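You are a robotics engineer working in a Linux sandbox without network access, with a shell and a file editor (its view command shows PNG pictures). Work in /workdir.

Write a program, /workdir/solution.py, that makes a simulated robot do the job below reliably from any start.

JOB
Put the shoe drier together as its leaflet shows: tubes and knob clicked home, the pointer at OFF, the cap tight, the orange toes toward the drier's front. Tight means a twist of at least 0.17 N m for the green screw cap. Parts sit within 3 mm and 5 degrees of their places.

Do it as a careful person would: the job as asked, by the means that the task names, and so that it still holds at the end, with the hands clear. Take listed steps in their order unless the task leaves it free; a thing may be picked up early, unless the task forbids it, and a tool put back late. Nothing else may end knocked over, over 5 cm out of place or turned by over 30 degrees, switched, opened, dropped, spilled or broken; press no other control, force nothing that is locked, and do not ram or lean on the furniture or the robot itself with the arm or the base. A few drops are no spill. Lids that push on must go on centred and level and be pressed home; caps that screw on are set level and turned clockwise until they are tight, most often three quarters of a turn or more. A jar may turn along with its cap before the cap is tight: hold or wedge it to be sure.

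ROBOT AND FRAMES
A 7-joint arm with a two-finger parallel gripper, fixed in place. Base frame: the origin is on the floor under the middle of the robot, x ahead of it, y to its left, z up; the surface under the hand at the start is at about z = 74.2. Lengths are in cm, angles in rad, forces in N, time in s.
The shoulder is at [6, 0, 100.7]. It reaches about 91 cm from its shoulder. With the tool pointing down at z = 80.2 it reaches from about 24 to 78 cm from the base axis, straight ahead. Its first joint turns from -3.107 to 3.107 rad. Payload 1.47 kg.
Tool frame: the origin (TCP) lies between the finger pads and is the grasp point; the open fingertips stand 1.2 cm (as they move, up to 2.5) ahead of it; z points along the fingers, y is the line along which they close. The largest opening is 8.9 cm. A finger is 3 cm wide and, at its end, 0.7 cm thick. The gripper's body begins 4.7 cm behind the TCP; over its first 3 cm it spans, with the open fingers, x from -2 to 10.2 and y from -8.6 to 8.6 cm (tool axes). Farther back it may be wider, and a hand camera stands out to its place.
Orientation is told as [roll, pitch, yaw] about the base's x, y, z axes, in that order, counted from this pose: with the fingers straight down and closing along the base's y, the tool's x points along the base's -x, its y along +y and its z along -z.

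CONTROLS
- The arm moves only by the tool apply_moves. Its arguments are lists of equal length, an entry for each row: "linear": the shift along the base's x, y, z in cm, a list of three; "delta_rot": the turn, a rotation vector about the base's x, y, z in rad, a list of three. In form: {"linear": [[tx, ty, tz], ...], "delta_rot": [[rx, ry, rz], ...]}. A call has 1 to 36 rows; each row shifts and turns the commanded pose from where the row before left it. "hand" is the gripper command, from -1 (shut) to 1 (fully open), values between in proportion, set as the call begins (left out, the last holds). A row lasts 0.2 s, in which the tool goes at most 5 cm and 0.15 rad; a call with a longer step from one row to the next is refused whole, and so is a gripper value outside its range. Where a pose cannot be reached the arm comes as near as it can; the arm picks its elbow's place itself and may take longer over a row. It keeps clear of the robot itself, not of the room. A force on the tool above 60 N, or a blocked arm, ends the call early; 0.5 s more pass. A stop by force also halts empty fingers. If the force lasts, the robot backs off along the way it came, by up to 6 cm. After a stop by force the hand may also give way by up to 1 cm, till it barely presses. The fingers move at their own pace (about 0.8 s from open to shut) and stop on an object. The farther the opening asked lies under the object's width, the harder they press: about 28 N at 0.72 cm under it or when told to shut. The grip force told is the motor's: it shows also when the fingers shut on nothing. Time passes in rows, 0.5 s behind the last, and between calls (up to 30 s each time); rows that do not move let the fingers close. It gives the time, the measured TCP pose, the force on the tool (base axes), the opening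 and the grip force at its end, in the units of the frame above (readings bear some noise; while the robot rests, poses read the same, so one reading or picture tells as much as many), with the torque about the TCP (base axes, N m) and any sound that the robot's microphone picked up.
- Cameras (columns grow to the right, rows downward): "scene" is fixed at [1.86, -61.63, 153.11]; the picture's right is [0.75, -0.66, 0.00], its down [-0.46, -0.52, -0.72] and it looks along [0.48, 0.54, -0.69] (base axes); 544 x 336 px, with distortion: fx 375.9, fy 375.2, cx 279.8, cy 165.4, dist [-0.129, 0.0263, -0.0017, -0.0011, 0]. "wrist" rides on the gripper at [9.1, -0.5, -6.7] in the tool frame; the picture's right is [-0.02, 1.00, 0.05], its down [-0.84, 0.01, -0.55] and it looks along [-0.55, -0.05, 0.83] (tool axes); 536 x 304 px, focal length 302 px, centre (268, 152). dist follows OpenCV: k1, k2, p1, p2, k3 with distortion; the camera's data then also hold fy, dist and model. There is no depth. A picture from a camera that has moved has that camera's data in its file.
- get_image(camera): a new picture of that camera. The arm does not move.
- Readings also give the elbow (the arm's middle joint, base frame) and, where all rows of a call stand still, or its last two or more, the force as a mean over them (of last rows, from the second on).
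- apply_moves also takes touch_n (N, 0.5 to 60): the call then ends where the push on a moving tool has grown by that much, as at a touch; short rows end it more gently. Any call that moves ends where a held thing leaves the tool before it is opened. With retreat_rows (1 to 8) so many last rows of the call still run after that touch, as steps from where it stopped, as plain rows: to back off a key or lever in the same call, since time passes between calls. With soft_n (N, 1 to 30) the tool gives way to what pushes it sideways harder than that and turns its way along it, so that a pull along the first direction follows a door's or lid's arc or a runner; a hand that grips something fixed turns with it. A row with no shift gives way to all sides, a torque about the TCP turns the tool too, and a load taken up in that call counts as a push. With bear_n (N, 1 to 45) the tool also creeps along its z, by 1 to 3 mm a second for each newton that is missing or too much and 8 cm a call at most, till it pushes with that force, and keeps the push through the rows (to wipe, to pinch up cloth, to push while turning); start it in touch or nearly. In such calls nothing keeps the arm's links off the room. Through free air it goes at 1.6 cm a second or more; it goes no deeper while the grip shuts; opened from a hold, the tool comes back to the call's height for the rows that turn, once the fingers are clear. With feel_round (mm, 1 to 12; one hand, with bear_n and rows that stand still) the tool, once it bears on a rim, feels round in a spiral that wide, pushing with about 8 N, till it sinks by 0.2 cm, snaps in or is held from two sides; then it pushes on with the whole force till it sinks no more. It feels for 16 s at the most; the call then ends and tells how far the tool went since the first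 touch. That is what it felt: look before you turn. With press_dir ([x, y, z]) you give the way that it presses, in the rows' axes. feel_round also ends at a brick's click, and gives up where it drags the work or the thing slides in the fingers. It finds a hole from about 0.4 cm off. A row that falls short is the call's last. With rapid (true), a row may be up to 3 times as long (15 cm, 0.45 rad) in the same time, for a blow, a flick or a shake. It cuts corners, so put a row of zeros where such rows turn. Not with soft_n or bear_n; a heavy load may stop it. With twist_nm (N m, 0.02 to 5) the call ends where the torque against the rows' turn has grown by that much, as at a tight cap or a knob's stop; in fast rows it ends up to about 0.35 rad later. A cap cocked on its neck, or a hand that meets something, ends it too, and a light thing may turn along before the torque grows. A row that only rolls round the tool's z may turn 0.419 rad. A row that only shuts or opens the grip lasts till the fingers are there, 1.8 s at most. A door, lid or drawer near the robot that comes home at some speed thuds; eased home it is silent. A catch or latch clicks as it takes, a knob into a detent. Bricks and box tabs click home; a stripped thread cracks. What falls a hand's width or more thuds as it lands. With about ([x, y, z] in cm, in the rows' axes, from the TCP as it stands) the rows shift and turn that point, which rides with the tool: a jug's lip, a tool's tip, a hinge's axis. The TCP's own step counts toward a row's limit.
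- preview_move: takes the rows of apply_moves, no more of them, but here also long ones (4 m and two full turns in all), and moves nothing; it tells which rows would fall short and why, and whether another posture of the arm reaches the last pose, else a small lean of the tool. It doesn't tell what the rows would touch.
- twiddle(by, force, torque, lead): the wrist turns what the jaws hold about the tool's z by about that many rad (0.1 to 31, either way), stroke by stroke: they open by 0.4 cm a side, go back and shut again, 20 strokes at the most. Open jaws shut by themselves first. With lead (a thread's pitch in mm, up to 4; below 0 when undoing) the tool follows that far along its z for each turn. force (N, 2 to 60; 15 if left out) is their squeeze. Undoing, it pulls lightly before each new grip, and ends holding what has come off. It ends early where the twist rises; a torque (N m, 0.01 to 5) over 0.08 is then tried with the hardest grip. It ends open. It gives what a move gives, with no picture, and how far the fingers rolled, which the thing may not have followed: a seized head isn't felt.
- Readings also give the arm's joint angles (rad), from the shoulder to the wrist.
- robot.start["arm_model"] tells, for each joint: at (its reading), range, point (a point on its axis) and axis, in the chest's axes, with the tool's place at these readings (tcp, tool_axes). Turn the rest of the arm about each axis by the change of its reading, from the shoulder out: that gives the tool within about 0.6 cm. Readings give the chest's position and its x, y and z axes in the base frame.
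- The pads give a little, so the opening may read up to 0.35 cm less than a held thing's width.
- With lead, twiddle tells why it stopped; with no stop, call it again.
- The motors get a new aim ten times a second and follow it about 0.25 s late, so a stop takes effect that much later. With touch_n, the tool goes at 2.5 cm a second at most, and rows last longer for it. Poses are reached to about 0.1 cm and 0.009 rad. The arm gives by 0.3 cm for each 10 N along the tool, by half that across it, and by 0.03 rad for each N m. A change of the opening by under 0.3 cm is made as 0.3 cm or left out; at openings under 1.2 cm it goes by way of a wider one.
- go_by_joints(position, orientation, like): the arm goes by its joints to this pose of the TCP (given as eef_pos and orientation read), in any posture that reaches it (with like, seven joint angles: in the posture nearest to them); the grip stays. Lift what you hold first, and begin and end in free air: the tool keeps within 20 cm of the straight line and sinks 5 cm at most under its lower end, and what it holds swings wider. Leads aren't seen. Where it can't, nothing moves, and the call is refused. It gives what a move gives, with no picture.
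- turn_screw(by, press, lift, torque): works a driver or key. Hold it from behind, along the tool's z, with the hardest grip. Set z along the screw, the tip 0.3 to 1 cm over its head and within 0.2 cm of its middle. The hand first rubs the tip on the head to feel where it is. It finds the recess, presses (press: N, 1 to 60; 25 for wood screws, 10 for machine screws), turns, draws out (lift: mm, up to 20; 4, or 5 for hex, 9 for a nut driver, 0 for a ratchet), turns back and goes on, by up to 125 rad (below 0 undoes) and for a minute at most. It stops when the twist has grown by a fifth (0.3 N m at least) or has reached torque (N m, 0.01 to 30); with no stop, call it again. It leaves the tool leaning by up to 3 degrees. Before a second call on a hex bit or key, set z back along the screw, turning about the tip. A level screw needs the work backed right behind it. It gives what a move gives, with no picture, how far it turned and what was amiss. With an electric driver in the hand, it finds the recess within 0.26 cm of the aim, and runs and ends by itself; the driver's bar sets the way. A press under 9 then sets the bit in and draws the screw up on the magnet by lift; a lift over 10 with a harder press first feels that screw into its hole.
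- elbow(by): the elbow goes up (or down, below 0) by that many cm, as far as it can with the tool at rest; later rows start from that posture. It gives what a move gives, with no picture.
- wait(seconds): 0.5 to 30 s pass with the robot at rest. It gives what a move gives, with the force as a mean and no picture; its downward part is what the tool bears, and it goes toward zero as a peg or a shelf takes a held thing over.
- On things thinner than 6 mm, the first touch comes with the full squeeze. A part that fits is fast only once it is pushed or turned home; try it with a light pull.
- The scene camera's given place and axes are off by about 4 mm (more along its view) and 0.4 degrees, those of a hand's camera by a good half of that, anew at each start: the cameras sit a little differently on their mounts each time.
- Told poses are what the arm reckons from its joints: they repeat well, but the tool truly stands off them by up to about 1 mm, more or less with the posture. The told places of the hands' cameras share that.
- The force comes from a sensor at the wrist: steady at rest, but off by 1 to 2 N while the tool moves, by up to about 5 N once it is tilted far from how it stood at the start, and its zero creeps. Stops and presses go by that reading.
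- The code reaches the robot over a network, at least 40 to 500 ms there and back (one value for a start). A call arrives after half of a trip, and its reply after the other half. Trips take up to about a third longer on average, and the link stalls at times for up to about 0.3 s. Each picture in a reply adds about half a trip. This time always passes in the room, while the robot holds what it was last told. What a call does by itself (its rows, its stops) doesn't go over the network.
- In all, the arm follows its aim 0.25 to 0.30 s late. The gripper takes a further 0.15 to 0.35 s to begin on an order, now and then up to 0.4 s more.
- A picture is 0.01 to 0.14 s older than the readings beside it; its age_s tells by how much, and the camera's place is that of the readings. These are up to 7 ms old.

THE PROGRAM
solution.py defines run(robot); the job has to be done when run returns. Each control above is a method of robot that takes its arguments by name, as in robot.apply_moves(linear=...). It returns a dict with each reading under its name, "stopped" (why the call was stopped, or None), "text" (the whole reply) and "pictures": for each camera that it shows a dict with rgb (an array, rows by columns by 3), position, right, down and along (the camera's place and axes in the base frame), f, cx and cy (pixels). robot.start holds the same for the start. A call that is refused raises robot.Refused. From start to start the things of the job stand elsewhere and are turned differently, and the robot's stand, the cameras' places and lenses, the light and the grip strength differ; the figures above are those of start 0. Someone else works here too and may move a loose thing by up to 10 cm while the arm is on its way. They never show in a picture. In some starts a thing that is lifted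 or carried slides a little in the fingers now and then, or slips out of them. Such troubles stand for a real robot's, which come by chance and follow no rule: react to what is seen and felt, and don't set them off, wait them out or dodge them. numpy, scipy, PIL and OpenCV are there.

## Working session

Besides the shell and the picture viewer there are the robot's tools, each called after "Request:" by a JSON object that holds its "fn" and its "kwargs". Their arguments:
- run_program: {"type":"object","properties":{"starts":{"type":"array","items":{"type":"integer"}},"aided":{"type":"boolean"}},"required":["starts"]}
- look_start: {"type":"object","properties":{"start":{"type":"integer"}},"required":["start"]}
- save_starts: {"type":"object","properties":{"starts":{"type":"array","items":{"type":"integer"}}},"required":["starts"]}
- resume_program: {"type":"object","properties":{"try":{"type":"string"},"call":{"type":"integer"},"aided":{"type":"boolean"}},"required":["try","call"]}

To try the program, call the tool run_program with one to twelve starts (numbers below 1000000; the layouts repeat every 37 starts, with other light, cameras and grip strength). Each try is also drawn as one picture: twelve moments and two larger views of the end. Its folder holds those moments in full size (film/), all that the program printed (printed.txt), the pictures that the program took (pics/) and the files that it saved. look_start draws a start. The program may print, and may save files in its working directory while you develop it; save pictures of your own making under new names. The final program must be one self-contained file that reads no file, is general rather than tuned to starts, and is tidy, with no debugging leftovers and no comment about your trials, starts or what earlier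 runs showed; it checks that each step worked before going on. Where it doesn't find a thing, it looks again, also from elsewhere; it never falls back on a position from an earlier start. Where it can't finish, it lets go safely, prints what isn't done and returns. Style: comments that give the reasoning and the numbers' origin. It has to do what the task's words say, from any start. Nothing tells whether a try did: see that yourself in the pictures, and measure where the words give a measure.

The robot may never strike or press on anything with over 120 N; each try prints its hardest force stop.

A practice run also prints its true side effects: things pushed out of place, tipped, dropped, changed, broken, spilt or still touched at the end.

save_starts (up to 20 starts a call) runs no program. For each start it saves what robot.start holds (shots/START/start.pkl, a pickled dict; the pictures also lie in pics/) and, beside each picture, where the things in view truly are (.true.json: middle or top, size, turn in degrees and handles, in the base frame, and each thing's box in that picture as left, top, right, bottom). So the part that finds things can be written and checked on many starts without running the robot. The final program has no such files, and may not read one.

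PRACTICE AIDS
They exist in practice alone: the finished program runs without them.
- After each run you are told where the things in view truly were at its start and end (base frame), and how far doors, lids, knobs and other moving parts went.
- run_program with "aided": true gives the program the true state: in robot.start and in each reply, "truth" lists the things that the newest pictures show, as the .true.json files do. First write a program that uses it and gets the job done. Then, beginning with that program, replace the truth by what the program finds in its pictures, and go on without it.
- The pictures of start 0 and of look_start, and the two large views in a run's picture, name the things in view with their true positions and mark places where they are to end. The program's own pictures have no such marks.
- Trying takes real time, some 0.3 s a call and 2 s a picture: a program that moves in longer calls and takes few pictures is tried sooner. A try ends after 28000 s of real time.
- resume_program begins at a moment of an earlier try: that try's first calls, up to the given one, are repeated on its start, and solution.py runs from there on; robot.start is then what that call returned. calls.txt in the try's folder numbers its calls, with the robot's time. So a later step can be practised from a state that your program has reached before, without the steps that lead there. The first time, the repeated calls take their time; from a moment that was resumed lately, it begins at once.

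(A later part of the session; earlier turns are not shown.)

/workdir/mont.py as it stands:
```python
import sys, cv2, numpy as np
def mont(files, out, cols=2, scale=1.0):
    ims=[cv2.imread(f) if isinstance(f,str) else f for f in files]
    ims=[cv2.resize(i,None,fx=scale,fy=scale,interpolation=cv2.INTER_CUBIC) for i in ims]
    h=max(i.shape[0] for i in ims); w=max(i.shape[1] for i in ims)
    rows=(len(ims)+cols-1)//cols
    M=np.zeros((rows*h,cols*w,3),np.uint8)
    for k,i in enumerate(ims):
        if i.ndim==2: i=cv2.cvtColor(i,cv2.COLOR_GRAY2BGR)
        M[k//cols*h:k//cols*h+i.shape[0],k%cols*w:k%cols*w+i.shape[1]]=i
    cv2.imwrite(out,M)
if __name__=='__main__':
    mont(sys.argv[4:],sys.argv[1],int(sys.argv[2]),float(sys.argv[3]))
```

Request:
{"fn": "run_program", "kwargs": {"starts": [205,206,207,208,209,210,211,212,213,214,215,216]}}

```text
start 205: the program ran to its end; ended at 923 s after 555 calls; force stops 0; side effects: none; picture: runs/046_start205/film.png
truly, at the start (base frame, cm): shoe drier base middle [41.9, 34.9, 76.7], turned -44.0 degrees; orange shoe nozzle middle [18.0, 74.0, 77.3], turned -105.0 degrees; blue glove nozzle middle [50.6, 44.7, 77.1], turned 140.0 degrees; orange shoe nozzle middle [25.5, 36.2, 77.3], turned 175.0 degrees; blue glove nozzle middle [42.6, -1.6, 77.1], turned 27.0 degrees; air filter middle [9.8, 51.0, 77.0], turned 123.0 degrees; cedar scent block middle [35.7, 59.7, 75.0], turned 125.0 degrees; long air tube middle [62.8, 14.1, 80.7], turned 124.0 degrees; short air tube middle [23.9, 60.1, 78.3], turned -58.0 degrees; long air tube middle [57.5, 21.9, 80.7], turned -55.0 degrees; short air tube middle [29.0, 52.1, 78.3], turned 123.0 degrees; green screw cap middle [46.8, 6.7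, 76.5], turned -141.0 degrees; black timer knob middle [13.9, 44.7, 76.1], turned -124.0 degrees; packing insert middle [53.0, 13.1, 74.3], turned -56.0 degrees
truly, at the end (base frame, cm): shoe drier base middle [41.9, 34.9, 76.7], turned -44.0 degrees; orange shoe nozzle middle [47.5, 33.1, 92.5], turned -44.0 degrees; blue glove nozzle middle [33.6, 39.0, 87.5], turned -44.0 degrees; orange shoe nozzle middle [39.9, 40.5, 92.5], turned -44.0 degrees; blue glove nozzle middle [46.1, 26.8, 87.5], turned -44.0 degrees; air filter middle [44.5, 37.6, 78.1], turned -44.0 degrees; long air tube middle [40.7, 41.3, 83.4], turned -44.0 degrees; short air tube middle [46.1, 26.7, 81.0], turned 136.0 degrees; long air tube middle [48.3, 33.9, 83.4], turned -44.0 degrees; short air tube middle [33.6, 38.9, 81.0], turned 136.0 degrees; green screw cap middle [37.8, 34.6, 80.4], turned 153.0 degrees; black timer knob middle [41.7, 30.8, 79.9], turned -44.0 degrees
truly, parts that move: card box left lid wing turns from 90 (shut) to 0 (open) degrees: 0 at the start, 0 to 0 on the way, 0 at the end; card box left back ear turns from 90 (shut) to 0 (open) degrees: 0 at the start, 0 to 0 on the way, 0 at the end; card box lid turns from 90 (shut) to 0 (open) degrees: 0 at the start, 0 to 0 on the way, 0 at the end; card box lid flap turns from 90 (shut) to 0 (open) degrees: 0 at the start, 0 to 0 on the way, 0 at the end
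orange nozzle: it is no longer where it was seen
The shoe drier is put together.

start 206: the program ran to its end; ended at 706 s after 437 calls; force stops 0; side effects: none; picture: runs/046_start206/film.png
truly, at the start (base frame, cm): shoe drier base middle [53.9, 2.8, 76.7], turned -12.0 degrees; orange shoe nozzle middle [58.1, 47.9, 77.4], turned 53.0 degrees; blue glove nozzle middle [34.2, 1.0, 77.2], turned 101.0 degrees; orange shoe nozzle middle [44.4, 33.1, 78.2], turned -66.0 degrees; blue glove nozzle middle [49.6, 24.4, 78.0], turned -68.0 degrees; air filter middle [37.2, 29.9, 77.0], turned 114.0 degrees; cedar scent block middle [70.8, 30.6, 75.0], turned 84.0 degrees; long air tube middle [59.2, -18.3, 81.0], turned 101.0 degrees; short air tube middle [53.6, 37.2, 78.5], turned -67.0 degrees; long air tube middle [61.1, -28.2, 81.0], turned 101.0 degrees; short air tube middle [57.6, 28.0, 78.5], turned 114.0 degrees; green screw cap middle [41.4, -31.0, 76.6], turned -77.0 degrees; black timer knob middle [42.6, 21.4, 76.1], turned -5.0 degrees; packing insert middle [51.0, -25.0, 74.1], turned -79.0 degrees; air freshener can middle [35.1, -52.4, 83.9], turned 31.0 degrees
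truly, at the end (base frame, cm): shoe drier base middle [53.9, 2.8, 76.7], turned -12.0 degrees; orange shoe nozzle middle [59.9, 4.3, 93.6], turned -12.0 degrees; blue glove nozzle middle [62.3, -2.0, 88.3], turned -12.0 degrees; orange shoe nozzle middle [48.9, 6.7, 93.6], turned -12.0 degrees; blue glove nozzle middle [44.2, 1.7, 88.3], turned -11.0 degrees; air filter middle [54.7, 6.7, 78.2], turned -12.0 degrees; long air tube middle [60.2, 5.6, 83.8], turned 169.0 degrees; short air tube middle [62.3, -2.1, 81.3], turned 168.0 degrees; long air tube middle [49.2, 7.9, 83.8], turned 168.0 degrees; short air tube middle [44.2, 1.7, 81.3], turned 169.0 degrees; green screw cap middle [50.3, 0.2, 80.6], turned -131.0 degrees; black timer knob middle [56.1, -1.0, 80.1], turned -11.0 degrees
truly, parts that move: card box left lid wing turns from 90 (shut) to 0 (open) degrees: 0 at the start, 0 to 0 on the way, 0 at the end; card box left back ear turns from 90 (shut) to 0 (open) degrees: 0 at the start, 0 to 0 on the way, 0 at the end; card box lid flap turns from 90 (shut) to 0 (open) degrees: 0 at the start, 0 to 0 on the way, 0 at the end
The shoe drier is put together.

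start 207: the program ran to its end; ended at 748 s after 457 calls; force stops 0; side effects: none; picture: runs/046_start207/film.png
truly, at the start (base frame, cm): shoe drier base middle [54.3, 13.0, 78.6], turned -88.0 degrees; orange shoe nozzle middle [71.9, 40.4, 79.3], turned -38.0 degrees; blue glove nozzle middle [34.8, 21.2, 79.0], turned 149.0 degrees; orange shoe nozzle middle [33.3, 12.5, 79.3], turned -132.0 degrees; blue glove nozzle middle [64.4, -4.3, 79.0], turned 64.0 degrees; air filter middle [36.4, -7.2, 78.9], turned -96.0 degrees; cedar scent block middle [38.8, 57.1, 76.7], turned -31.0 degrees; long air tube middle [56.5, 46.6, 83.0], turned 100.0 degrees; short air tube middle [54.5, -10.0, 80.4], turned -99.0 degrees; long air tube middle [58.4, 36.4, 83.0], turned -80.0 degrees; short air tube middle [53.0, -20.2, 80.4], turned 82.0 degrees; green screw cap middle [38.8, 35.6, 78.4], turned -85.0 degrees; black timer knob middle [32.4, -17.4, 77.9], turned 64.0 degrees; packing insert middle [44.3, -13.7, 75.9], turned -98.0 degrees
truly, at the end (base frame, cm): shoe drier base middle [54.2, 13.1, 78.6], turned -88.0 degrees; orange shoe nozzle middle [57.2, 7.3, 95.9], turned -87.0 degrees; blue glove nozzle middle [51.4, 3.4, 90.5], turned 92.0 degrees; orange shoe nozzle middle [56.9, 19.0, 95.9], turned -88.0 degrees; blue glove nozzle middle [50.8, 22.5, 90.5], turned 92.0 degrees; air filter middle [58.3, 13.2, 80.1], turned -88.0 degrees; long air tube middle [58.5, 7.4, 85.9], turned -88.0 degrees; short air tube middle [50.7, 22.5, 83.3], turned -88.0 degrees; long air tube middle [58.1, 19.0, 85.9], turned -88.0 degrees; short air tube middle [51.4, 3.4, 83.3], turned 92.0 degrees; green screw cap middle [50.8, 16.0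, 82.6], turned 175.0 degrees; black timer knob middle [51.0, 9.9, 82.1], turned -89.0 degrees
truly, parts that move: card box lid flap turns from 90 (shut) to 0 (open) degrees: 0 at the start, 0 to 0 on the way, 0 at the end; card box left lid wing turns from 90 (shut) to 0 (open) degrees: 0 at the start, 0 to 0 on the way, 0 at the end; card box lid turns from 90 (shut) to 0 (open) degrees: 0 at the start, 0 to 0 on the way, 0 at the end
The shoe drier is put together.

start 208: the program ran to its end; ended at 750 s after 443 calls; force stops 0; side effects: none; picture: runs/046_start208/film.png
truly, at the start (base frame, cm): shoe drier base middle [48.5, 33.1, 77.1], turned -27.0 degrees; orange shoe nozzle middle [36.1, 63.2, 77.8], turned 61.0 degrees; blue glove nozzle middle [36.8, 21.1, 77.5], turned 131.0 degrees; orange shoe nozzle middle [48.9, -7.3, 77.8], turned 72.0 degrees; blue glove nozzle middle [39.5, 5.7, 77.5], turned -174.0 degrees; air filter middle [53.5, 6.5, 77.4], turned 124.0 degrees; cedar scent block middle [31.4, 27.8, 75.4], turned -29.0 degrees; long air tube middle [73.5, 8.1, 81.3], turned -55.0 degrees; short air tube middle [30.5, 52.0, 78.8], turned 139.0 degrees; long air tube middle [67.9, 16.3, 81.3], turned -56.0 degrees; short air tube middle [23.0, 58.5, 78.8], turned -42.0 degrees; green screw cap middle [19.6, 37.0, 76.9], turned 178.0 degrees; black timer knob middle [57.1, 0.0, 76.4], turned 77.0 degrees; laundry detergent middle [75.5, -17.6, 87.9], turned -66.0 degrees; packing insert middle [63.2, 7.1, 74.6], turned -56.0 degrees
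truly, at the end (base frame, cm): shoe drier base middle [48.5, 33.1, 77.1], turned -27.0 degrees; orange shoe nozzle middle [44.9, 38.1, 93.6], turned -27.0 degrees; blue glove nozzle middle [39.1, 34.6, 88.4], turned 153.0 degrees; orange shoe nozzle middle [54.7, 33.0, 93.6], turned -28.0 degrees; blue glove nozzle middle [55.3, 26.3, 88.4], turned 153.0 degrees; air filter middle [50.3, 36.6, 78.6], turned 153.0 degrees; long air tube middle [55.3, 34.1, 84.1], turned -27.0 degrees; short air tube middle [39.1, 34.6, 81.6], turned 153.0 degrees; long air tube middle [45.4, 39.2, 84.1], turned -28.0 degrees; short air tube middle [55.3, 26.3, 81.6], turned 153.0 degrees; green screw cap middle [44.5, 31.6, 80.9], turned -127.0 degrees; black timer knob middle [49.6, 29.0, 80.4], turned -27.0 degrees; shoe drier leaflet middle [64.3, 54.9, 86.8], turned -53.0 degrees
truly, parts that move: card box left lid wing turns from 90 (shut) to 0 (open) degrees: 0 at the start, 0 to 0 on the way, 0 at the end; card box left back ear turns from 90 (shut) to 0 (open) degrees: 0 at the start, 0 to 0 on the way, 0 at the end; card box lid flap turns from 90 (shut) to 0 (open) degrees: 0 at the start, 0 to 0 on the way, 0 at the end
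The shoe drier is put together.

start 209: the program ran to its end; ended at 894 s after 478 calls; force stops 0; side effects: none; picture: runs/046_start209/film.png
truly, at the start (base frame, cm): shoe drier base middle [39.9, 43.0, 78.1], turned -24.0 degrees; orange shoe nozzle middle [18.0, 34.9, 78.8], turned -166.0 degrees; blue glove nozzle middle [17.5, 58.0, 79.4], turned 156.0 degrees; orange shoe nozzle middle [69.1, 40.4, 78.8], turned -118.0 degrees; blue glove nozzle middle [77.6, 47.6, 78.6], turned -66.0 degrees; air filter middle [46.6, 15.9, 78.4], turned -39.0 degrees; cedar scent block middle [9.9, 39.0, 76.3], turned 167.0 degrees; long air tube middle [11.5, 70.6, 82.5], turned 156.0 degrees; short air tube middle [21.1, 66.4, 79.9], turned 156.0 degrees; long air tube middle [66.3, 23.8, 82.5], turned -39.0 degrees; short air tube middle [58.2, 30.3, 79.9], turned -39.0 degrees; green screw cap middle [12.3, 47.1, 77.9], turned -146.0 degrees; black timer knob middle [52.4, 8.4, 77.4], turned -30.0 degrees
truly, at the end (base frame, cm): shoe drier base middle [39.8, 43.0, 78.1], turned -24.0 degrees; orange shoe nozzle middle [35.7, 48.0, 95.6], turned -25.0 degrees; blue glove nozzle middle [29.8, 44.1, 90.1], turned 156.0 degrees; orange shoe nozzle middle [46.4, 43.2, 95.6], turned -24.0 degrees; blue glove nozzle middle [47.3, 36.2, 90.1], turned 156.0 degrees; air filter middle [41.6, 46.8, 79.6], turned -24.0 degrees; long air tube middle [46.9, 44.4, 85.5], turned -24.0 degrees; short air tube middle [47.3, 36.2, 82.9], turned 156.0 degrees; long air tube middle [36.2, 49.2, 85.5], turned 156.0 degrees; short air tube middle [29.8, 44.1, 82.9], turned -24.0 degrees; green screw cap middle [35.7, 41.2, 82.1], turned 19.0 degrees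; black timer knob middle [41.2, 38.7, 81.6], turned -24.0 degrees
truly, parts that move: card box left lid wing turns from 90 (shut) to 0 (open) degrees: 0 at the start, 0 to 0 on the way, 0 at the end; card box left back ear turns from 90 (shut) to 0 (open) degrees: 0 at the start, 0 to 0 on the way, 0 at the end; card box lid flap turns from 90 (shut) to 0 (open) degrees: 0 at the start, 0 to 0 on the way, 0 at the end; card box right lid wing turns from 90 (shut) to 0 (open) degrees: 0 at the start, 0 to 0 on the way, 0 at the end; card box lid turns from 90 (shut) to 0 (open) degrees: 0 at the start, 0 to 0 on the way, 0 at the end
The shoe drier is put together.

start 210: the program ran to its end; ended at 836 s after 434 calls; force stops 0; side effects: none; picture: runs/046_start210/film.png
truly, at the start (base frame, cm): shoe drier base middle [45.3, 40.4, 77.5], turned 151.0 degrees; orange shoe nozzle middle [19.3, 66.2, 79.1], turned -70.0 degrees; blue glove nozzle middle [22.8, 41.5, 77.9], turned 134.0 degrees; orange shoe nozzle middle [26.1, 28.3, 78.2], turned -180.0 degrees; blue glove nozzle middle [30.7, 17.2, 77.9], turned -62.0 degrees; air filter middle [47.5, 18.1, 77.8], turned 106.0 degrees; cedar scent block middle [2.5, 51.0, 75.6], turned -15.0 degrees; long air tube middle [29.2, 69.8, 82.0], turned 110.0 degrees; short air tube middle [32.8, 59.8, 79.3], turned 110.0 degrees; long air tube middle [68.5, 13.1, 82.0], turned -74.0 degrees; short air tube middle [65.6, 23.4, 79.3], turned -74.0 degrees; green screw cap middle [12.5, 54.2, 77.3], turned 3.0 degrees; black timer knob middle [49.6, 6.0, 76.8], turned 125.0 degrees; air freshener can middle [-6.5, 69.3, 84.5], turned -85.0 degrees; packing insert middle [21.8, 61.5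, 74.8], turned -70.0 degrees
truly, at the end (base frame, cm): shoe drier base middle [45.2, 40.3, 77.5], turned 151.0 degrees; orange shoe nozzle middle [38.6, 40.6, 95.3], turned 150.0 degrees; blue glove nozzle middle [38.2, 47.8, 89.7], turned 151.0 degrees; orange shoe nozzle middle [49.0, 34.8, 95.3], turned 151.0 degrees; blue glove nozzle middle [55.3, 38.3, 89.7], turned -29.0 degrees; air filter middle [43.1, 36.6, 79.1], turned 151.0 degrees; long air tube middle [37.9, 39.5, 85.0], turned -29.0 degrees; short air tube middle [55.3, 38.3, 82.3], turned 151.0 degrees; long air tube middle [48.3, 33.7, 85.0], turned -30.0 degrees; short air tube middle [38.2, 47.9, 82.3], turned -29.0 degrees; green screw cap middle [49.5, 41.8, 81.6], turned 92.0 degrees; black timer knob middle [44.2, 44.8, 81.1], turned 150.0 degrees
truly, parts that move: card box lid flap turns from 90 (shut) to 0 (open) degrees: 0 at the start, 0 to 0 on the way, 0 at the end; card box left lid wing turns from 90 (shut) to 0 (open) degrees: 0 at the start, 0 to 0 on the way, 0 at the end; card box left back ear turns from 90 (shut) to 0 (open) degrees: 0 at the start, 0 to 0 on the way, 0 at the end
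The shoe drier is put together.

start 211: the program ran to its end; ended at 693 s after 444 calls; force stops 0; side effects: none; picture: runs/046_start211/film.png
truly, at the start (base frame, cm): shoe drier base middle [52.2, 8.1, 78.2], turned -75.0 degrees; orange shoe nozzle middle [31.8, 2.8, 78.9], turned 60.0 degrees; blue glove nozzle middle [39.6, 2.2, 78.7], turned -169.0 degrees; orange shoe nozzle middle [66.5, -15.3, 78.9], turned -173.0 degrees; blue glove nozzle middle [75.9, -21.4, 78.7], turned 107.0 degrees; air filter middle [36.5, 38.3, 78.5], turned 96.0 degrees; cedar scent block middle [65.3, 15.3, 76.3], turned -146.0 degrees; long air tube middle [53.0, -30.3, 82.7], turned -87.0 degrees; short air tube middle [56.3, 29.8, 80.0], turned -82.0 degrees; long air tube middle [55.1, 40.3, 82.7], turned 96.0 degrees; short air tube middle [52.4, -19.7, 80.0], turned 92.0 degrees; green screw cap middle [35.2, -30.0, 78.0], turned -32.0 degrees; black timer knob middle [36.3, 28.9, 77.5], turned -83.0 degrees; packing insert middle [43.0, -25.6, 75.5], turned -87.0 degrees; card box lid flap middle [66.8, -41.0, 74.6], turned to 0.0 degrees (shut 90.0, open 0.0); card box left lid wing middle [56.4, -50.6, 74.6], turned to 0.0 degrees (shut 90.0, open 0.0)
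truly, at the end (base frame, cm): shoe drier base middle [52.2, 8.1, 78.2], turned -75.0 degrees; orange shoe nozzle middle [56.6, 3.1, 95.9], turned -75.0 degrees; blue glove nozzle middle [46.6, 16.7, 90.4], turned -75.0 degrees; orange shoe nozzle middle [53.5, 14.6, 95.9], turned -75.0 degrees; blue glove nozzle middle [51.6, -2.1, 90.4], turned 106.0 degrees; air filter middle [56.3, 9.2, 79.8], turned -75.0 degrees; long air tube middle [54.8, 14.9, 85.7], turned -75.0 degrees; short air tube middle [51.6, -2.1, 83.0], turned -75.0 degrees; long air tube middle [57.8, 3.5, 85.7], turned 105.0 degrees; short air tube middle [46.6, 16.7, 83.0], turned 105.0 degrees; green screw cap middle [48.1, 10.2, 82.3], turned 178.0 degrees; black timer knob middle [49.7, 4.3, 81.8], turned -75.0 degrees
truly, parts that move: card box lid flap turns from 90 (shut) to 0 (open) degrees: 0 at the start, 0 to 0 on the way, 0 at the end; card box left lid wing turns from 90 (shut) to 0 (open) degrees: 0 at the start, 0 to 0 on the way, 0 at the end; card box lid turns from 90 (shut) to 0 (open) degrees: 0 at the start, 0 to 0 on the way, 0 at the end; card box right lid wing turns from 90 (shut) to 0 (open) degrees: 0 at the start, 0 to 0 on the way, 0 at the end
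The shoe drier is put together.

start 212: the program ran to its end; ended at 1023 s after 508 calls; force stops 0; side effects: none; picture: runs/046_start212/film.png
truly, at the start (base frame, cm): shoe drier base middle [43.9, -47.7, 77.5], turned -43.0 degrees; orange shoe nozzle middle [71.9, -3.1, 78.2], turned -34.0 degrees; blue glove nozzle middle [30.7, -38.0, 77.9], turned 135.0 degrees; orange shoe nozzle middle [47.2, -74.5, 78.2], turned -142.0 degrees; blue glove nozzle middle [35.4, -25.5, 77.9], turned 109.0 degrees; air filter middle [16.5, -45.8, 77.8], turned 55.0 degrees; cedar scent block middle [52.2, -8.6, 75.7], turned -153.0 degrees; long air tube middle [25.4, -64.0, 81.7], turned 53.0 degrees; short air tube middle [72.5, -26.9, 79.2], turned 62.0 degrees; long air tube middle [31.0, -55.8, 81.7], turned 55.0 degrees; short air tube middle [67.8, -35.6, 79.2], turned 64.0 degrees; green screw cap middle [51.4, -29.7, 77.3], turned -29.0 degrees; black timer knob middle [8.2, -54.2, 76.8], turned -179.0 degrees; packing insert middle [62.1, -26.9, 74.9], turned -118.0 degrees; packing insert middle [20.7, -54.7, 74.9], turned -125.0 degrees; shoe drier leaflet middle [69.9, -60.8, 87.2], turned -135.0 degrees
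truly, at the end (base frame, cm): shoe drier base middle [43.7, -47.8, 77.5], turned -45.0 degrees; orange shoe nozzle middle [41.6, -41.9, 94.1], turned -45.0 degrees; blue glove nozzle middle [35.0, -43.5, 88.9], turned 135.0 degrees; orange shoe nozzle middle [49.5, -49.7, 94.1], turned -45.0 degrees; blue glove nozzle middle [48.0, -56.4, 88.9], turned 135.0 degrees; air filter middle [46.4, -44.9, 79.0], turned 135.0 degrees; long air tube middle [50.4, -48.9, 84.5], turned 136.0 degrees; short air tube middle [35.0, -43.5, 82.0], turned -45.0 degrees; long air tube middle [42.5, -41.0, 84.5], turned 135.0 degrees; short air tube middle [48.1, -56.3, 82.0], turned -45.0 degrees; green screw cap middle [39.4, -48.0, 81.3], turned 20.0 degrees; black timer knob middle [43.5, -52.1, 80.8], turned -45.0 degrees
truly, parts that move: card box left lid wing turns from 90 (shut) to 0 (open) degrees: 0 at the start, 0 to 0 on the way, 0 at the end; card box lid flap turns from 90 (shut) to 0 (open) degrees: 0 at the start, 0 to 0 on the way, 0 at the end
The shoe drier is put together.

start 213: the program ran to its end; ended at 740 s after 446 calls; force stops 0; side effects: none; picture: runs/046_start213/film.png
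truly, at the start (base frame, cm): shoe drier base middle [45.7, 36.7, 78.0], turned -46.0 degrees; orange shoe nozzle middle [11.3, 68.4, 78.7], turned 96.0 degrees; blue glove nozzle middle [30.3, 30.8, 78.4], turned -7.0 degrees; orange shoe nozzle middle [36.0, 22.9, 78.7], turned 30.0 degrees; blue glove nozzle middle [51.3, -3.1, 78.4], turned -2.0 degrees; air filter middle [54.4, 8.9, 78.3], turned 142.0 degrees; cedar scent block middle [16.7, 38.9, 76.1], turned -139.0 degrees; long air tube middle [28.4, 66.6, 82.5], turned 142.0 degrees; short air tube middle [66.2, 23.9, 79.8], turned 142.0 degrees; long air tube middle [36.7, 59.7, 82.5], turned 140.0 degrees; short air tube middle [74.6, 17.2, 79.8], turned 142.0 degrees; green screw cap middle [25.5, 46.0, 77.8], turned -74.0 degrees; black timer knob middle [62.0, 3.3, 77.2], turned 76.0 degrees; packing insert middle [64.3, 12.7, 75.2], turned -38.0 degrees
truly, at the end (base frame, cm): shoe drier base middle [45.6, 36.7, 78.0], turned -45.0 degrees; orange shoe nozzle middle [52.0, 34.5, 96.0], turned -46.0 degrees; blue glove nozzle middle [36.3, 41.4, 90.3], turned 134.0 degrees; orange shoe nozzle middle [43.5, 43.0, 96.0], turned -45.0 degrees; blue glove nozzle middle [50.3, 27.4, 90.3], turned -45.0 degrees; air filter middle [48.7, 39.7, 79.6], turned 134.0 degrees; long air tube middle [52.9, 35.4, 85.6], turned 135.0 degrees; short air tube middle [36.4, 41.4, 82.9], turned -45.0 degrees; long air tube middle [44.5, 44.0, 85.6], turned 135.0 degrees; short air tube middle [50.3, 27.3, 82.9], turned -45.0 degrees; green screw cap middle [41.0, 36.5, 82.1], turned -153.0 degrees; black timer knob middle [45.4, 32.0, 81.6], turned -46.0 degrees
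truly, parts that move: card box left lid wing turns from 90 (shut) to 0 (open) degrees: 0 at the start, 0 to 0 on the way, 0 at the end; card box left back ear turns from 90 (shut) to 0 (open) degrees: 0 at the start, 0 to 0 on the way, 0 at the end; card box lid flap turns from 90 (shut) to 0 (open) degrees: 0 at the start, 0 to 0 on the way, 0 at the end
The shoe drier is put together.

start 214: the program ran to its end; ended at 2347 s after 1137 calls; force stops 0; side effects: none; picture: runs/046_start214/film.png
truly, at the start (base frame, cm): shoe drier base middle [37.0, 44.5, 78.0], turned 176.0 degrees; orange shoe nozzle middle [5.9, 58.1, 79.6], turned -34.0 degrees; blue glove nozzle middle [26.2, 31.6, 78.5], turned -101.0 degrees; orange shoe nozzle middle [36.9, 9.0, 78.7], turned 178.0 degrees; blue glove nozzle middle [30.7, 27.2, 78.5], turned 23.0 degrees; air filter middle [41.4, 20.7, 78.3], turned 124.0 degrees; cedar scent block middle [7.3, 77.6, 76.2], turned -50.0 degrees; long air tube middle [62.3, 22.3, 82.4], turned -56.0 degrees; short air tube middle [20.2, 60.9, 79.8], turned 146.0 degrees; long air tube middle [56.5, 30.9, 82.4], turned 126.0 degrees; short air tube middle [11.6, 66.6, 79.8], turned -34.0 degrees; green screw cap middle [10.7, 43.5, 77.9], turned 55.0 degrees; black timer knob middle [46.1, 11.5, 77.3], turned 168.0 degrees; packing insert middle [51.5, 21.3, 75.4], turned -56.0 degrees; shoe drier leaflet middle [58.5, 63.6, 87.6], turned -32.0 degrees
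truly, at the end (base frame, cm): shoe drier base middle [37.0, 44.5, 78.0], turned 176.0 degrees; orange shoe nozzle middle [5.9, 58.1, 79.6], turned -34.0 degrees; blue glove nozzle middle [27.8, 48.2, 89.8], turned 176.0 degrees; orange shoe nozzle middle [36.9, 9.0, 78.7], turned 178.0 degrees; blue glove nozzle middle [46.6, 46.9, 89.8], turned -4.0 degrees; air filter middle [36.8, 40.4, 79.6], turned 176.0 degrees; long air tube middle [42.5, 40.0, 85.3], turned -4.0 degrees; short air tube middle [46.7, 47.0, 82.7], turned -4.0 degrees; long air tube middle [31.0, 40.8, 85.3], turned 176.0 degrees; short air tube middle [27.8, 48.2, 82.7], turned -4.0 degrees; green screw cap middle [40.2, 47.6, 82.0], turned 165.0 degrees; black timer knob middle [34.3, 48.0, 81.5], turned 177.0 degrees; packing insert middle [51.5, 21.3, 75.4], turned -56.0 degrees; card box lid flap middle [80.4, 22.3, 74.5], turned to 0.0 degrees (shut 90.0, open 0.0); card box left lid wing middle [80.8, 8.2, 74.5], turned to 0.0 degrees (shut 90.0, open 0.0); card box lid middle [87.9, 15.8, 74.5], turned to 0.0 degrees (shut 90.0, open 0.0)
truly, parts that move: card box left lid wing turns from 90 (shut) to 0 (open) degrees: 0 at the start, 0 to 0 on the way, 0 at the end; card box lid flap turns from 90 (shut) to 0 (open) degrees: 0 at the start, 0 to 0 on the way, 0 at the end; card box lid turns from 90 (shut) to 0 (open) degrees: 0 at the start, 0 to 0 on the way, 0 at the end; card box left back ear turns from 90 (shut) to 0 (open) degrees: 0 at the start, 0 to 0 on the way, 0 at the end
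blue nozzle: the part slipped out of the fingers
orange nozzle: from close by, it is not where it seemed to be
orange nozzle: from close by, it is not where it seemed to be
orange nozzle: from close by, it is not where it seemed to be
orange nozzle: there is no clear way for the hand
orange nozzle: from close by, it is not where it seemed to be
orange nozzle: from close by, it is not where it seemed to be
orange nozzle: there is no clear way for the hand
orange nozzle: from close by, it is not where it seemed to be
Not done: orange nozzle, orange nozzle

start 215: the program ran to its end; ended at 802 s after 465 calls; force stops 0; side effects: none; picture: runs/046_start215/film.png
truly, at the start (base frame, cm): shoe drier base middle [53.6, 7.5, 77.1], turned -156.0 degrees; orange shoe nozzle middle [45.6, 50.7, 77.8], turned 77.0 degrees; blue glove nozzle middle [70.2, 39.0, 77.5], turned -104.0 degrees; orange shoe nozzle middle [35.2, -5.4, 77.8], turned -42.0 degrees; blue glove nozzle middle [67.4, -17.4, 77.5], turned -155.0 degrees; air filter middle [39.1, -19.8, 77.4], turned 94.0 degrees; cedar scent block middle [28.3, 38.0, 75.2], turned 112.0 degrees; long air tube middle [59.1, 28.4, 81.6], turned -94.0 degrees; short air tube middle [58.6, -29.2, 78.9], turned 95.0 degrees; long air tube middle [57.9, -18.6, 81.6], turned 94.0 degrees; short air tube middle [59.9, 39.0, 78.9], turned -95.0 degrees; green screw cap middle [38.6, 28.7, 76.9], turned 105.0 degrees; black timer knob middle [38.7, -29.5, 76.3], turned 88.0 degrees; packing insert middle [49.8, 34.4, 74.3], turned -94.0 degrees
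truly, at the end (base frame, cm): shoe drier base middle [53.6, 7.5, 77.1], turned -156.0 degrees; orange shoe nozzle middle [49.4, 2.4, 94.8], turned -156.0 degrees; blue glove nozzle middle [43.4, 6.4, 89.2], turned -156.0 degrees; orange shoe nozzle middle [60.3, 7.3, 94.8], turned -156.0 degrees; blue glove nozzle middle [61.2, 14.5, 89.2], turned 24.0 degrees; air filter middle [55.4, 3.6, 78.6], turned -155.0 degrees; long air tube middle [60.8, 6.1, 84.6], turned -156.0 degrees; short air tube middle [61.2, 14.5, 81.9], turned -155.0 degrees; long air tube middle [49.9, 1.2, 84.6], turned 24.0 degrees; short air tube middle [43.4, 6.4, 81.9], turned 24.0 degrees; green screw cap middle [55.0, 11.9, 81.2], turned -77.0 degrees; black timer knob middle [49.4, 9.3, 80.6], turned -156.0 degrees
truly, parts that move: card box lid flap turns from 90 (shut) to 0 (open) degrees: 0 at the start, 0 to 0 on the way, 0 at the end; card box left lid wing turns from 90 (shut) to 0 (open) degrees: 0 at the start, 0 to 0 on the way, 0 at the end
The shoe drier is put together.

start 216: the program ran to its end; ended at 781 s after 464 calls; force stops 0; side effects: none; picture: runs/046_start216/film.png
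truly, at the start (base frame, cm): shoe drier base middle [29.8, 55.3, 77.0], turned -40.0 degrees; orange shoe nozzle middle [-10.7, 70.8, 77.6], turned 179.0 degrees; blue glove nozzle middle [16.9, 48.0, 77.4], turned -129.0 degrees; orange shoe nozzle middle [40.6, 11.1, 77.6], turned -143.0 degrees; blue glove nozzle middle [40.0, 59.8, 77.4], turned -27.0 degrees; air filter middle [-1.8, 65.7, 77.3], turned 133.0 degrees; cedar scent block middle [30.9, 37.8, 75.3], turned 58.0 degrees; long air tube middle [55.4, 35.7, 81.0], turned 136.0 degrees; short air tube middle [10.4, 77.2, 78.6], turned -48.0 degrees; long air tube middle [16.9, 70.3, 81.0], turned -45.0 degrees; short air tube middle [48.6, 42.3, 78.6], turned 138.0 degrees; green screw cap middle [42.4, 25.7, 76.8], turned -113.0 degrees; black timer knob middle [5.0, 57.7, 76.4], turned 175.0 degrees; packing insert middle [46.0, 32.7, 74.6], turned -44.0 degrees; packing insert middle [7.3, 67.7, 74.6], turned -47.0 degrees; shoe drier leaflet middle [49.6, 75.1, 86.9], turned -44.0 degrees
truly, at the end (base frame, cm): shoe drier base middle [29.7, 55.2, 77.0], turned -40.0 degrees; orange shoe nozzle middle [35.4, 53.8, 92.8], turned -40.0 degrees; blue glove nozzle middle [21.2, 58.6, 87.8], turned 140.0 degrees; orange shoe nozzle middle [27.3, 60.6, 92.8], turned -39.0 degrees; blue glove nozzle middle [34.5, 47.5, 87.8], turned -40.0 degrees; air filter middle [32.2, 58.1, 78.4], turned 140.0 degrees; long air tube middle [28.1, 61.5, 83.7], turned 140.0 degrees; short air tube middle [34.5, 47.4, 81.3], turned -41.0 degrees; long air tube middle [36.2, 54.7, 83.7], turned -40.0 degrees; short air tube middle [21.2, 58.6, 81.3], turned 140.0 degrees; green screw cap middle [25.7, 54.7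, 80.6], turned 75.0 degrees; black timer knob middle [29.9, 51.1, 80.2], turned -40.0 degrees
truly, parts that move: card box lid flap turns from 90 (shut) to 0 (open) degrees: 0 at the start, 0 to 0 on the way, 0 at the end; card box left lid wing turns from 90 (shut) to 0 (open) degrees: 0 at the start, 0 to 0 on the way, 0 at the end
The shoe drier is put together.
```

View /workdir/runs/046_start214/film.png

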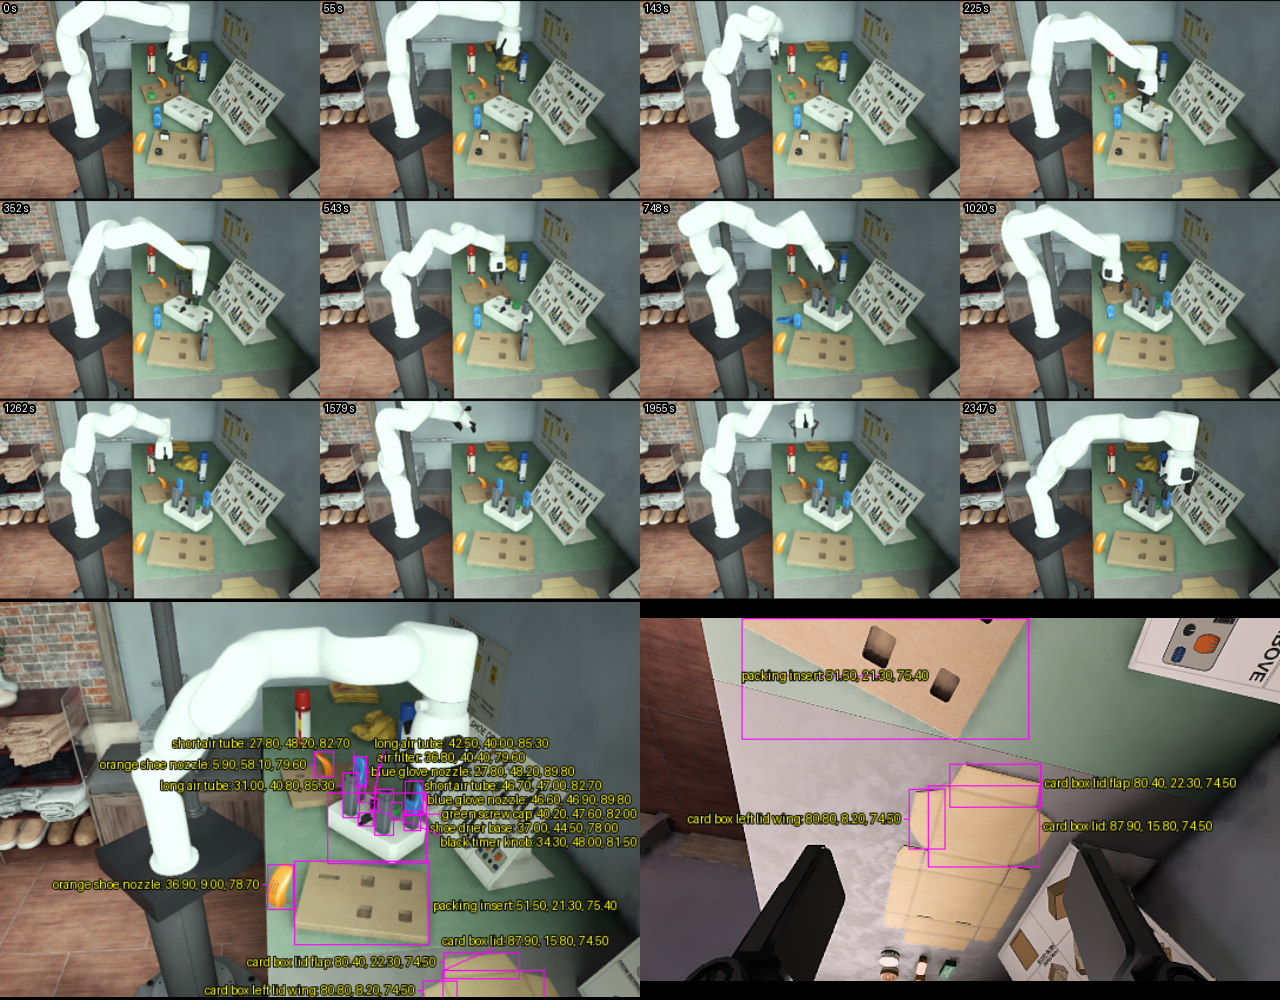

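```bash
cd /workdir && cp solution.py clean_046.py; ls runs/046_start214/pics | wc -l; ls runs/046_start214/pics | grep png | tr '\n' ' '; cat t11.py; cat dev.py; cat dv.py
```

```text
766
000_scene.png 000_wrist.png 001_wrist.png 002_scene.png 006_wrist.png 008_wrist.png 010_wrist.png 013_wrist.png 015_wrist.png 017_wrist.png 020_wrist.png 023_wrist.png 025_wrist.png 027_wrist.png 030_wrist.png 032_wrist.png 034_wrist.png 037_wrist.png 039_wrist.png 042_wrist.png 044_wrist.png 047_wrist.png 049_wrist.png 053_wrist.png 072_wrist.png 076_wrist.png 081_wrist.png 085_wrist.png 088_wrist.png 098_wrist.png 1000_wrist.png 1002_wrist.png 1004_wrist.png 1006_wrist.png 1008_wrist.png 100_wrist.png 1010_wrist.png 1012_wrist.png 1014_wrist.png 1016_wrist.png 1018_wrist.png 1020_wrist.png 1022_wrist.png 1024_wrist.png 1026_wrist.png 1028_wrist.png 1030_wrist.png 1032_wrist.png 1034_wrist.png 1039_wrist.png 1042_wrist.png 1045_wrist.png 1048_wrist.png 1053_wrist.png 1055_wrist.png 1057_wrist.png 1059_wrist.png 1061_wrist.png 1063_wrist.png 1065_wrist.png 1067_wrist.png 1069_wrist.png 106_wrist.png 1071_wrist.png 1073_wrist.png 1075_wrist.png 1077_wrist.png 1079_wrist.png 1081_wrist.png 1083_wrist.png 1085_wrist.png 1087_wrist.png 1089_wrist.png 1092_wrist.png 1094_wrist.png 1096_wrist.png 1098_wrist.png 1100_wrist.png 1102_wrist.png 1104_wrist.png 1106_wrist.png 1108_wrist.png 1110_wrist.png 1112_wrist.png 1114_wrist.png 1116_wrist.png 1118_wrist.png 1121_wrist.png 1123_wrist.png 1125_wrist.png 1127_wrist.png 1129_wrist.png 1131_wrist.png 1133_wrist.png 1135_wrist.png 1137_wrist.png 1139_wrist.png 1141_wrist.png 1143_wrist.png 1145_wrist.png 1147_wrist.png 1149_wrist.png 1151_wrist.png 1153_wrist.png 1155_wrist.png 1158_wrist.png 1160_wrist.png 1162_wrist.png 1164_wrist.png 1166_wrist.png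 1168_wrist.png 1170_wrist.png 1172_wrist.png 1174_wrist.png 1176_wrist.png 1178_wrist.png 1180_wrist.png 1182_wrist.png 1184_wrist.png 1186_wrist.png 1189_wrist.png 1192_wrist.png 1195_wrist.png 1198_wrist.png 124_wrist.png 130_wrist.png 138_wrist.png 140_wrist.png 146_wrist.png 156_wrist.png 170_wrist.png 178_wrist.png 180_wrist.png 186_wrist.png 191_wrist.png 192_wrist.png 201_wrist.png 217_wrist.png 220_wrist.png 228_wrist.png 230_wrist.png 236_wrist.png 241_wrist.png 301_wrist.png 310_wrist.png 312_wrist.png 317_wrist.png 322_wrist.png 336_wrist.png 343_wrist.png 345_wrist.png 350_wrist.png 360_wrist.png 373_wrist.png 382_wrist.png 384_wrist.png 389_wrist.png 394_wrist.png 407_wrist.png 415_wrist.png 418_wrist.png 423_wrist.png 428_wrist.png 442_wrist.png 454_wrist.png 456_wrist.png 458_wrist.png 460_wrist.png 462_wrist.png 464_wrist.png 466_wrist.png 469_wrist.png 471_wrist.png 473_wrist.png 475_wrist.png 477_wrist.png 479_wrist.png 481_wrist.png 483_wrist.png 485_wrist.png 487_wrist.png 489_wrist.png 491_wrist.png 494_wrist.png 496_wrist.png 498_wrist.png 500_wrist.png 502_wrist.png 504_wrist.png 506_wrist.png 508_wrist.png 510_wrist.png 512_wrist.png 514_wrist.png 516_wrist.png 518_wrist.png 520_wrist.png 524_wrist.png 532_wrist.png 534_wrist.png 539_wrist.png 544_wrist.png 547_wrist.png 550_wrist.png 554_wrist.png 557_wrist.png 560_wrist.png 572_wrist.png 575_wrist.png 579_wrist.png 582_wrist.png 585_wrist.png 588_wrist.png 602_wrist.png 605_wrist.png 609_wrist.png 612_wrist.png 615_wrist.png 623_wrist.png 625_wrist.png 630_wrist.png 635_wrist.png 641_wrist.png 644_wrist.png 647_wrist.png 650_wrist.png 655_wrist.png 657_wrist.png 659_wrist.png 661_wrist.png 663_wrist.png 665_wrist.png 668_wrist.png 670_wrist.png 672_wrist.png 674_wrist.png 676_wrist.png 678_wrist.png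 680_wrist.png 682_wrist.png 684_wrist.png 686_wrist.png 688_wrist.png 690_wrist.png 692_wrist.png 695_wrist.png 697_wrist.png 699_wrist.png 701_wrist.png 703_wrist.png 705_wrist.png 707_wrist.png 709_wrist.png 711_wrist.png 713_wrist.png 715_wrist.png 717_wrist.png 719_wrist.png 721_wrist.png 726_wrist.png 729_wrist.png 732_wrist.png 735_wrist.png 740_wrist.png 742_wrist.png 744_wrist.png 746_wrist.png 748_wrist.png 750_wrist.png 752_wrist.png 754_wrist.png 757_wrist.png 759_wrist.png 761_wrist.png 763_wrist.png 765_wrist.png 767_wrist.png 769_wrist.png 771_wrist.png 773_wrist.png 775_wrist.png 777_wrist.png 779_wrist.png 781_wrist.png 783_wrist.png 785_wrist.png 788_wrist.png 790_wrist.png 792_wrist.png 794_wrist.png 796_wrist.png 798_wrist.png 800_wrist.png 802_wrist.png 804_wrist.png 806_wrist.png 809_wrist.png 812_wrist.png 815_wrist.png 818_wrist.png 824_wrist.png 826_wrist.png 828_wrist.png 830_wrist.png 832_wrist.png 834_wrist.png 836_wrist.png 838_wrist.png 840_wrist.png 842_wrist.png 844_wrist.png 846_wrist.png 848_wrist.png 850_wrist.png 852_wrist.png 854_wrist.png 856_wrist.png 858_wrist.png 860_wrist.png 863_wrist.png 865_wrist.png 867_wrist.png 869_wrist.png 871_wrist.png 873_wrist.png 875_wrist.png 877_wrist.png 879_wrist.png 881_wrist.png 883_wrist.png 885_wrist.png 887_wrist.png 889_wrist.png 892_wrist.png 894_wrist.png 896_wrist.png 898_wrist.png 900_wrist.png 902_wrist.png 904_wrist.png 906_wrist.png 908_wrist.png 911_wrist.png 913_wrist.png 915_wrist.png 917_wrist.png 919_wrist.png 921_wrist.png 923_wrist.png 925_wrist.png 927_wrist.png 929_wrist.png 931_wrist.png 933_wrist.png 935_wrist.png 937_wrist.png 939_wrist.png 941_wrist.png 943_wrist.png 945_wrist.png 947_wrist.png 949_wrist.png 951_wrist.png 953_wrist.png 955_wrist.png 958_wrist.png 961_wrist.png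 964_wrist.png 969_wrist.png 971_wrist.png 973_wrist.png 975_wrist.png 977_wrist.png 979_wrist.png 981_wrist.png 983_wrist.png 985_wrist.png 987_wrist.png 989_wrist.png 991_wrist.png 993_wrist.png 995_wrist.png 998_wrist.png from dv import *
R=loadrun(sys.argv[1])
ims=[]
for i in map(int,sys.argv[2:]):
    im=R[i].v.raw[...,::-1].copy(); cv2.putText(im,str(i),(3,16),0,.6,(0,0,255),2); ims.append(im)
mont(ims,'v/a.png',3,1.0)


# ======== dev hooks ========
import pickle as _pk, traceback as _tb, time as _tm
np.set_printoptions(precision=3, suppress=True, linewidth=220)
_LOG = []; _TXT = []; _ST = {}
_SKIP = ('time','eef_pos','orientation','wrist_force','torque','gripper_width','grasp_force','joint angles','elbow','chest position','chest axes',"joints allow a turn about the tool's z of",'mean force','stopped','stops so far')
def note(*w):
    _TXT.append('# ' + ' '.join('%.3f' % x if isinstance(x, (float, np.floating)) else str(x) for x in w))
class _Spy:
    def __init__(s, r): s._r = r; s.start = r.start; s.Refused = r.Refused; s.last = r.start; s.n = 0
    def __getattr__(s, name):
        def call(**kw):
            try: r = getattr(s._r, name)(**kw)
            except s._r.Refused as e:
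                _TXT.append('# REFUSED %s %s %s' % (name, e, kw if name != 'apply_moves' else '')); raise
            s.n += 1
            if name == 'get_image':
                j = _ST.get('job'); b = j and j.bench
                p = dict(r['pictures'][kw['camera']]); p['rgb'] = cv2.imencode('.png', p['rgb'])[1]
                _LOG.append(dict(n=s.n, pic=p, reading={k: v for k, v in s.last.items() if k not in ('pictures', 'truth')}, truth=r.get('truth'),
                                 held=j and j.hand and j.hand.held and (j.hand.held.kind.name, j.hand.held.pose.R, j.hand.held.pose.t), base=b and (b.base.R, b.base.t, b.scale),
                                 parts=b and [(k.name, q.R, q.t) for k, q in b.parts()], lens=j and (j.arm.lens.error.copy(), j.arm.lens.gain.copy())))
                _TXT.append('  %d look[%d]' % (s.n, len(_LOG) - 1))
            elif 'eef_pos' in r:
                s.last = r
                ex = [l for l in r['text'].split('\n') if l.split(':')[0] not in _SKIP and not l.startswith('stopped')]
                _TXT.append('  %d %s %s t=%s p=%s o=%s F=%s mF=%s T=%s w=%s j7=%s ez=%s %s %s' % (s.n, name[:5], {k: v for k, v in kw.items() if np.ndim(v) == 0}, r['time'], r['eef_pos'], r['orientation'], r['wrist_force'], r.get('mean force'), r['torque'], r['gripper_width'], r['joint angles'][6], r['elbow'][2], (r['stopped'] or '')[:110], ex or ''))
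            return r
        return call
_run = run; _init = Job.__init__
def _i(self, robot):
    _init(self, robot); _ST['job'] = self
Job.__init__ = _i
def run(robot):
    t0 = _tm.process_time()
    try: _run(_Spy(robot))
    except Exception: print(_tb.format_exc()[-700:]); _TXT.append(_tb.format_exc())
    note('cpu', _tm.process_time() - t0)
    open('trace.txt', 'w').write('\n'.join(_TXT) + '\n'); _pk.dump(_LOG, open('log.pkl', 'wb'))
from prog import *
import pickle,glob,time,json,sys
from mont import mont
np.set_printoptions(precision=3,suppress=True,linewidth=200)
def overlay(v,pts,size=440,pad=15,txt='',cols=((0,255,255),(255,0,255),(0,255,0))):
    if not isinstance(pts,list): pts=[pts]
    U=[v.project(p) for p in pts]; u=np.concatenate(U).clip(0,[535,303]); lo=np.maximum(u.min(0).astype(int)-pad,0); hi=u.max(0).astype(int)+pad
    im=v.raw[lo[1]:hi[1],lo[0]:hi[0],::-1]; z=size/max(im.shape)
    im=cv2.resize(im,None,fx=z,fy=z,interpolation=cv2.INTER_CUBIC)
    for u,c in zip(U,cols):
        for q in (u-lo+.5)*z-.5: cv2.circle(im,(int(q[0]*16),int(q[1]*16)),12,c,-1,cv2.LINE_AA,4)
    cv2.putText(im,txt,(3,14),0,.5,(0,0,255),1)
    return im
def load(f):
    L=pickle.load(open(f,'rb')); lens=Lens(); e,R,t,k=pickle.load(open(f[:-7]+'cal.pkl','rb')); lens.error=e
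    V=[View(p,lens,tool_pose(r),r['gripper_width']) for _,p,r,_ in L]
    balance(V,Pose(R,t),k)
    T={}
    for l in L:
        for x in l[3]: T[x['name'],tuple(x['centre'])]=x
    return V,lens,Pose(R,t),k,list(T.values())
NAMES={'cedar scent block':'cedar','air filter':'filter','black timer knob':'knob','green screw cap':'cap','short air tube':'short tube','long air tube':'long tube','blue glove nozzle':'blue nozzle','orange shoe nozzle':'orange nozzle'}
def truepose(t,k):
    R=rot_z(np.radians(t['yaw'])); c=np.r_[t['centre'][:2],t['foot_top_z'][0]]
    if 'orange' in t['name']: c+=R@[0,1.25*k,0]
    return Pose(R,c)
class Rec: pass
def loadrun(d,most=None):
    L=pickle.load(open(f'runs/{d}/log.pkl','rb')); lens=Lens(); e=[l['lens'] for l in L if l['lens']][-1]; lens.error,lens.gain=e; out=[]
    k=[l['base'][2] for l in L if l['base']][-1]; K={n:Kind(n,k) for n in SECTIONS}
    for i,l in enumerate(L[:most]):
        r=Rec(); p=dict(l['pic']); p['rgb']=cv2.imdecode(p['rgb'],1); r.i=i; r.n=l['n']; r.k=k; r.K=K; r.reading=l['reading']; r.truth=l['truth']
        r.v=View(p,Lens()) if p['rgb'].shape[0]==336 else View(p,lens,camera_pose(p)@camera_pose(L[0]['pic']).inverse()@tool_pose(L[0]['reading']),l['reading']['gripper_width'])
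        r.held=l['held'] and Part(K[l['held'][0]],Pose(*l['held'][1:])); r.base=l['base'] and Pose(*l['base'][:2]); r.parts=[Part(K[n],Pose(R,t)) for n,R,t in l['parts'] or []]
        out.append(r)
    return out
def rebuild(d,sel,upset=(),R=None):
    R=R or loadrun(d); rs=R[sel]; r=rs[-1]; r=r if r.base else [x for x in R if x.base][0]; b=Bench(r.base,r.k)
    for s in STEPS:
        if any(k.name==s.name and norm(r.base.local(p.t)[:2]-np.array(s.place)*r.k)<0.5 for k,p in r.parts): b.fitted[s]=s.home
    V=[x.v for x in rs if x.v.tool is not None]
    b.find_parts(V,[s for s in STEPS if s not in b.fitted],set(upset)); b.map_clutter(V)
    a=Arm.__new__(Arm); a.eye=R[0].v; a.mount=a.eye.tool.inverse()@a.eye.told; a.joints=np.array(rs[-1].reading['joint angles'])
    return b,a,V
def planview(b,z=5,lo=(-10,-60),hi=(100,90)):
    im=np.zeros((int((hi[1]-lo[1])*z),int((hi[0]-lo[0])*z),3),np.uint8); o=b.obstacles()
    for p,be in sorted(zip(o.points.tolist(),o.berth),key=lambda t:t[0][2]):
        h=int(60+(p[2]-b.table)*6.5); cv2.circle(im,(int((p[0]-lo[0])*z),int((p[1]-lo[1])*z)),3 if be else 1,(0,h//2,h) if be else (h,h,0),-1)
    return im
```

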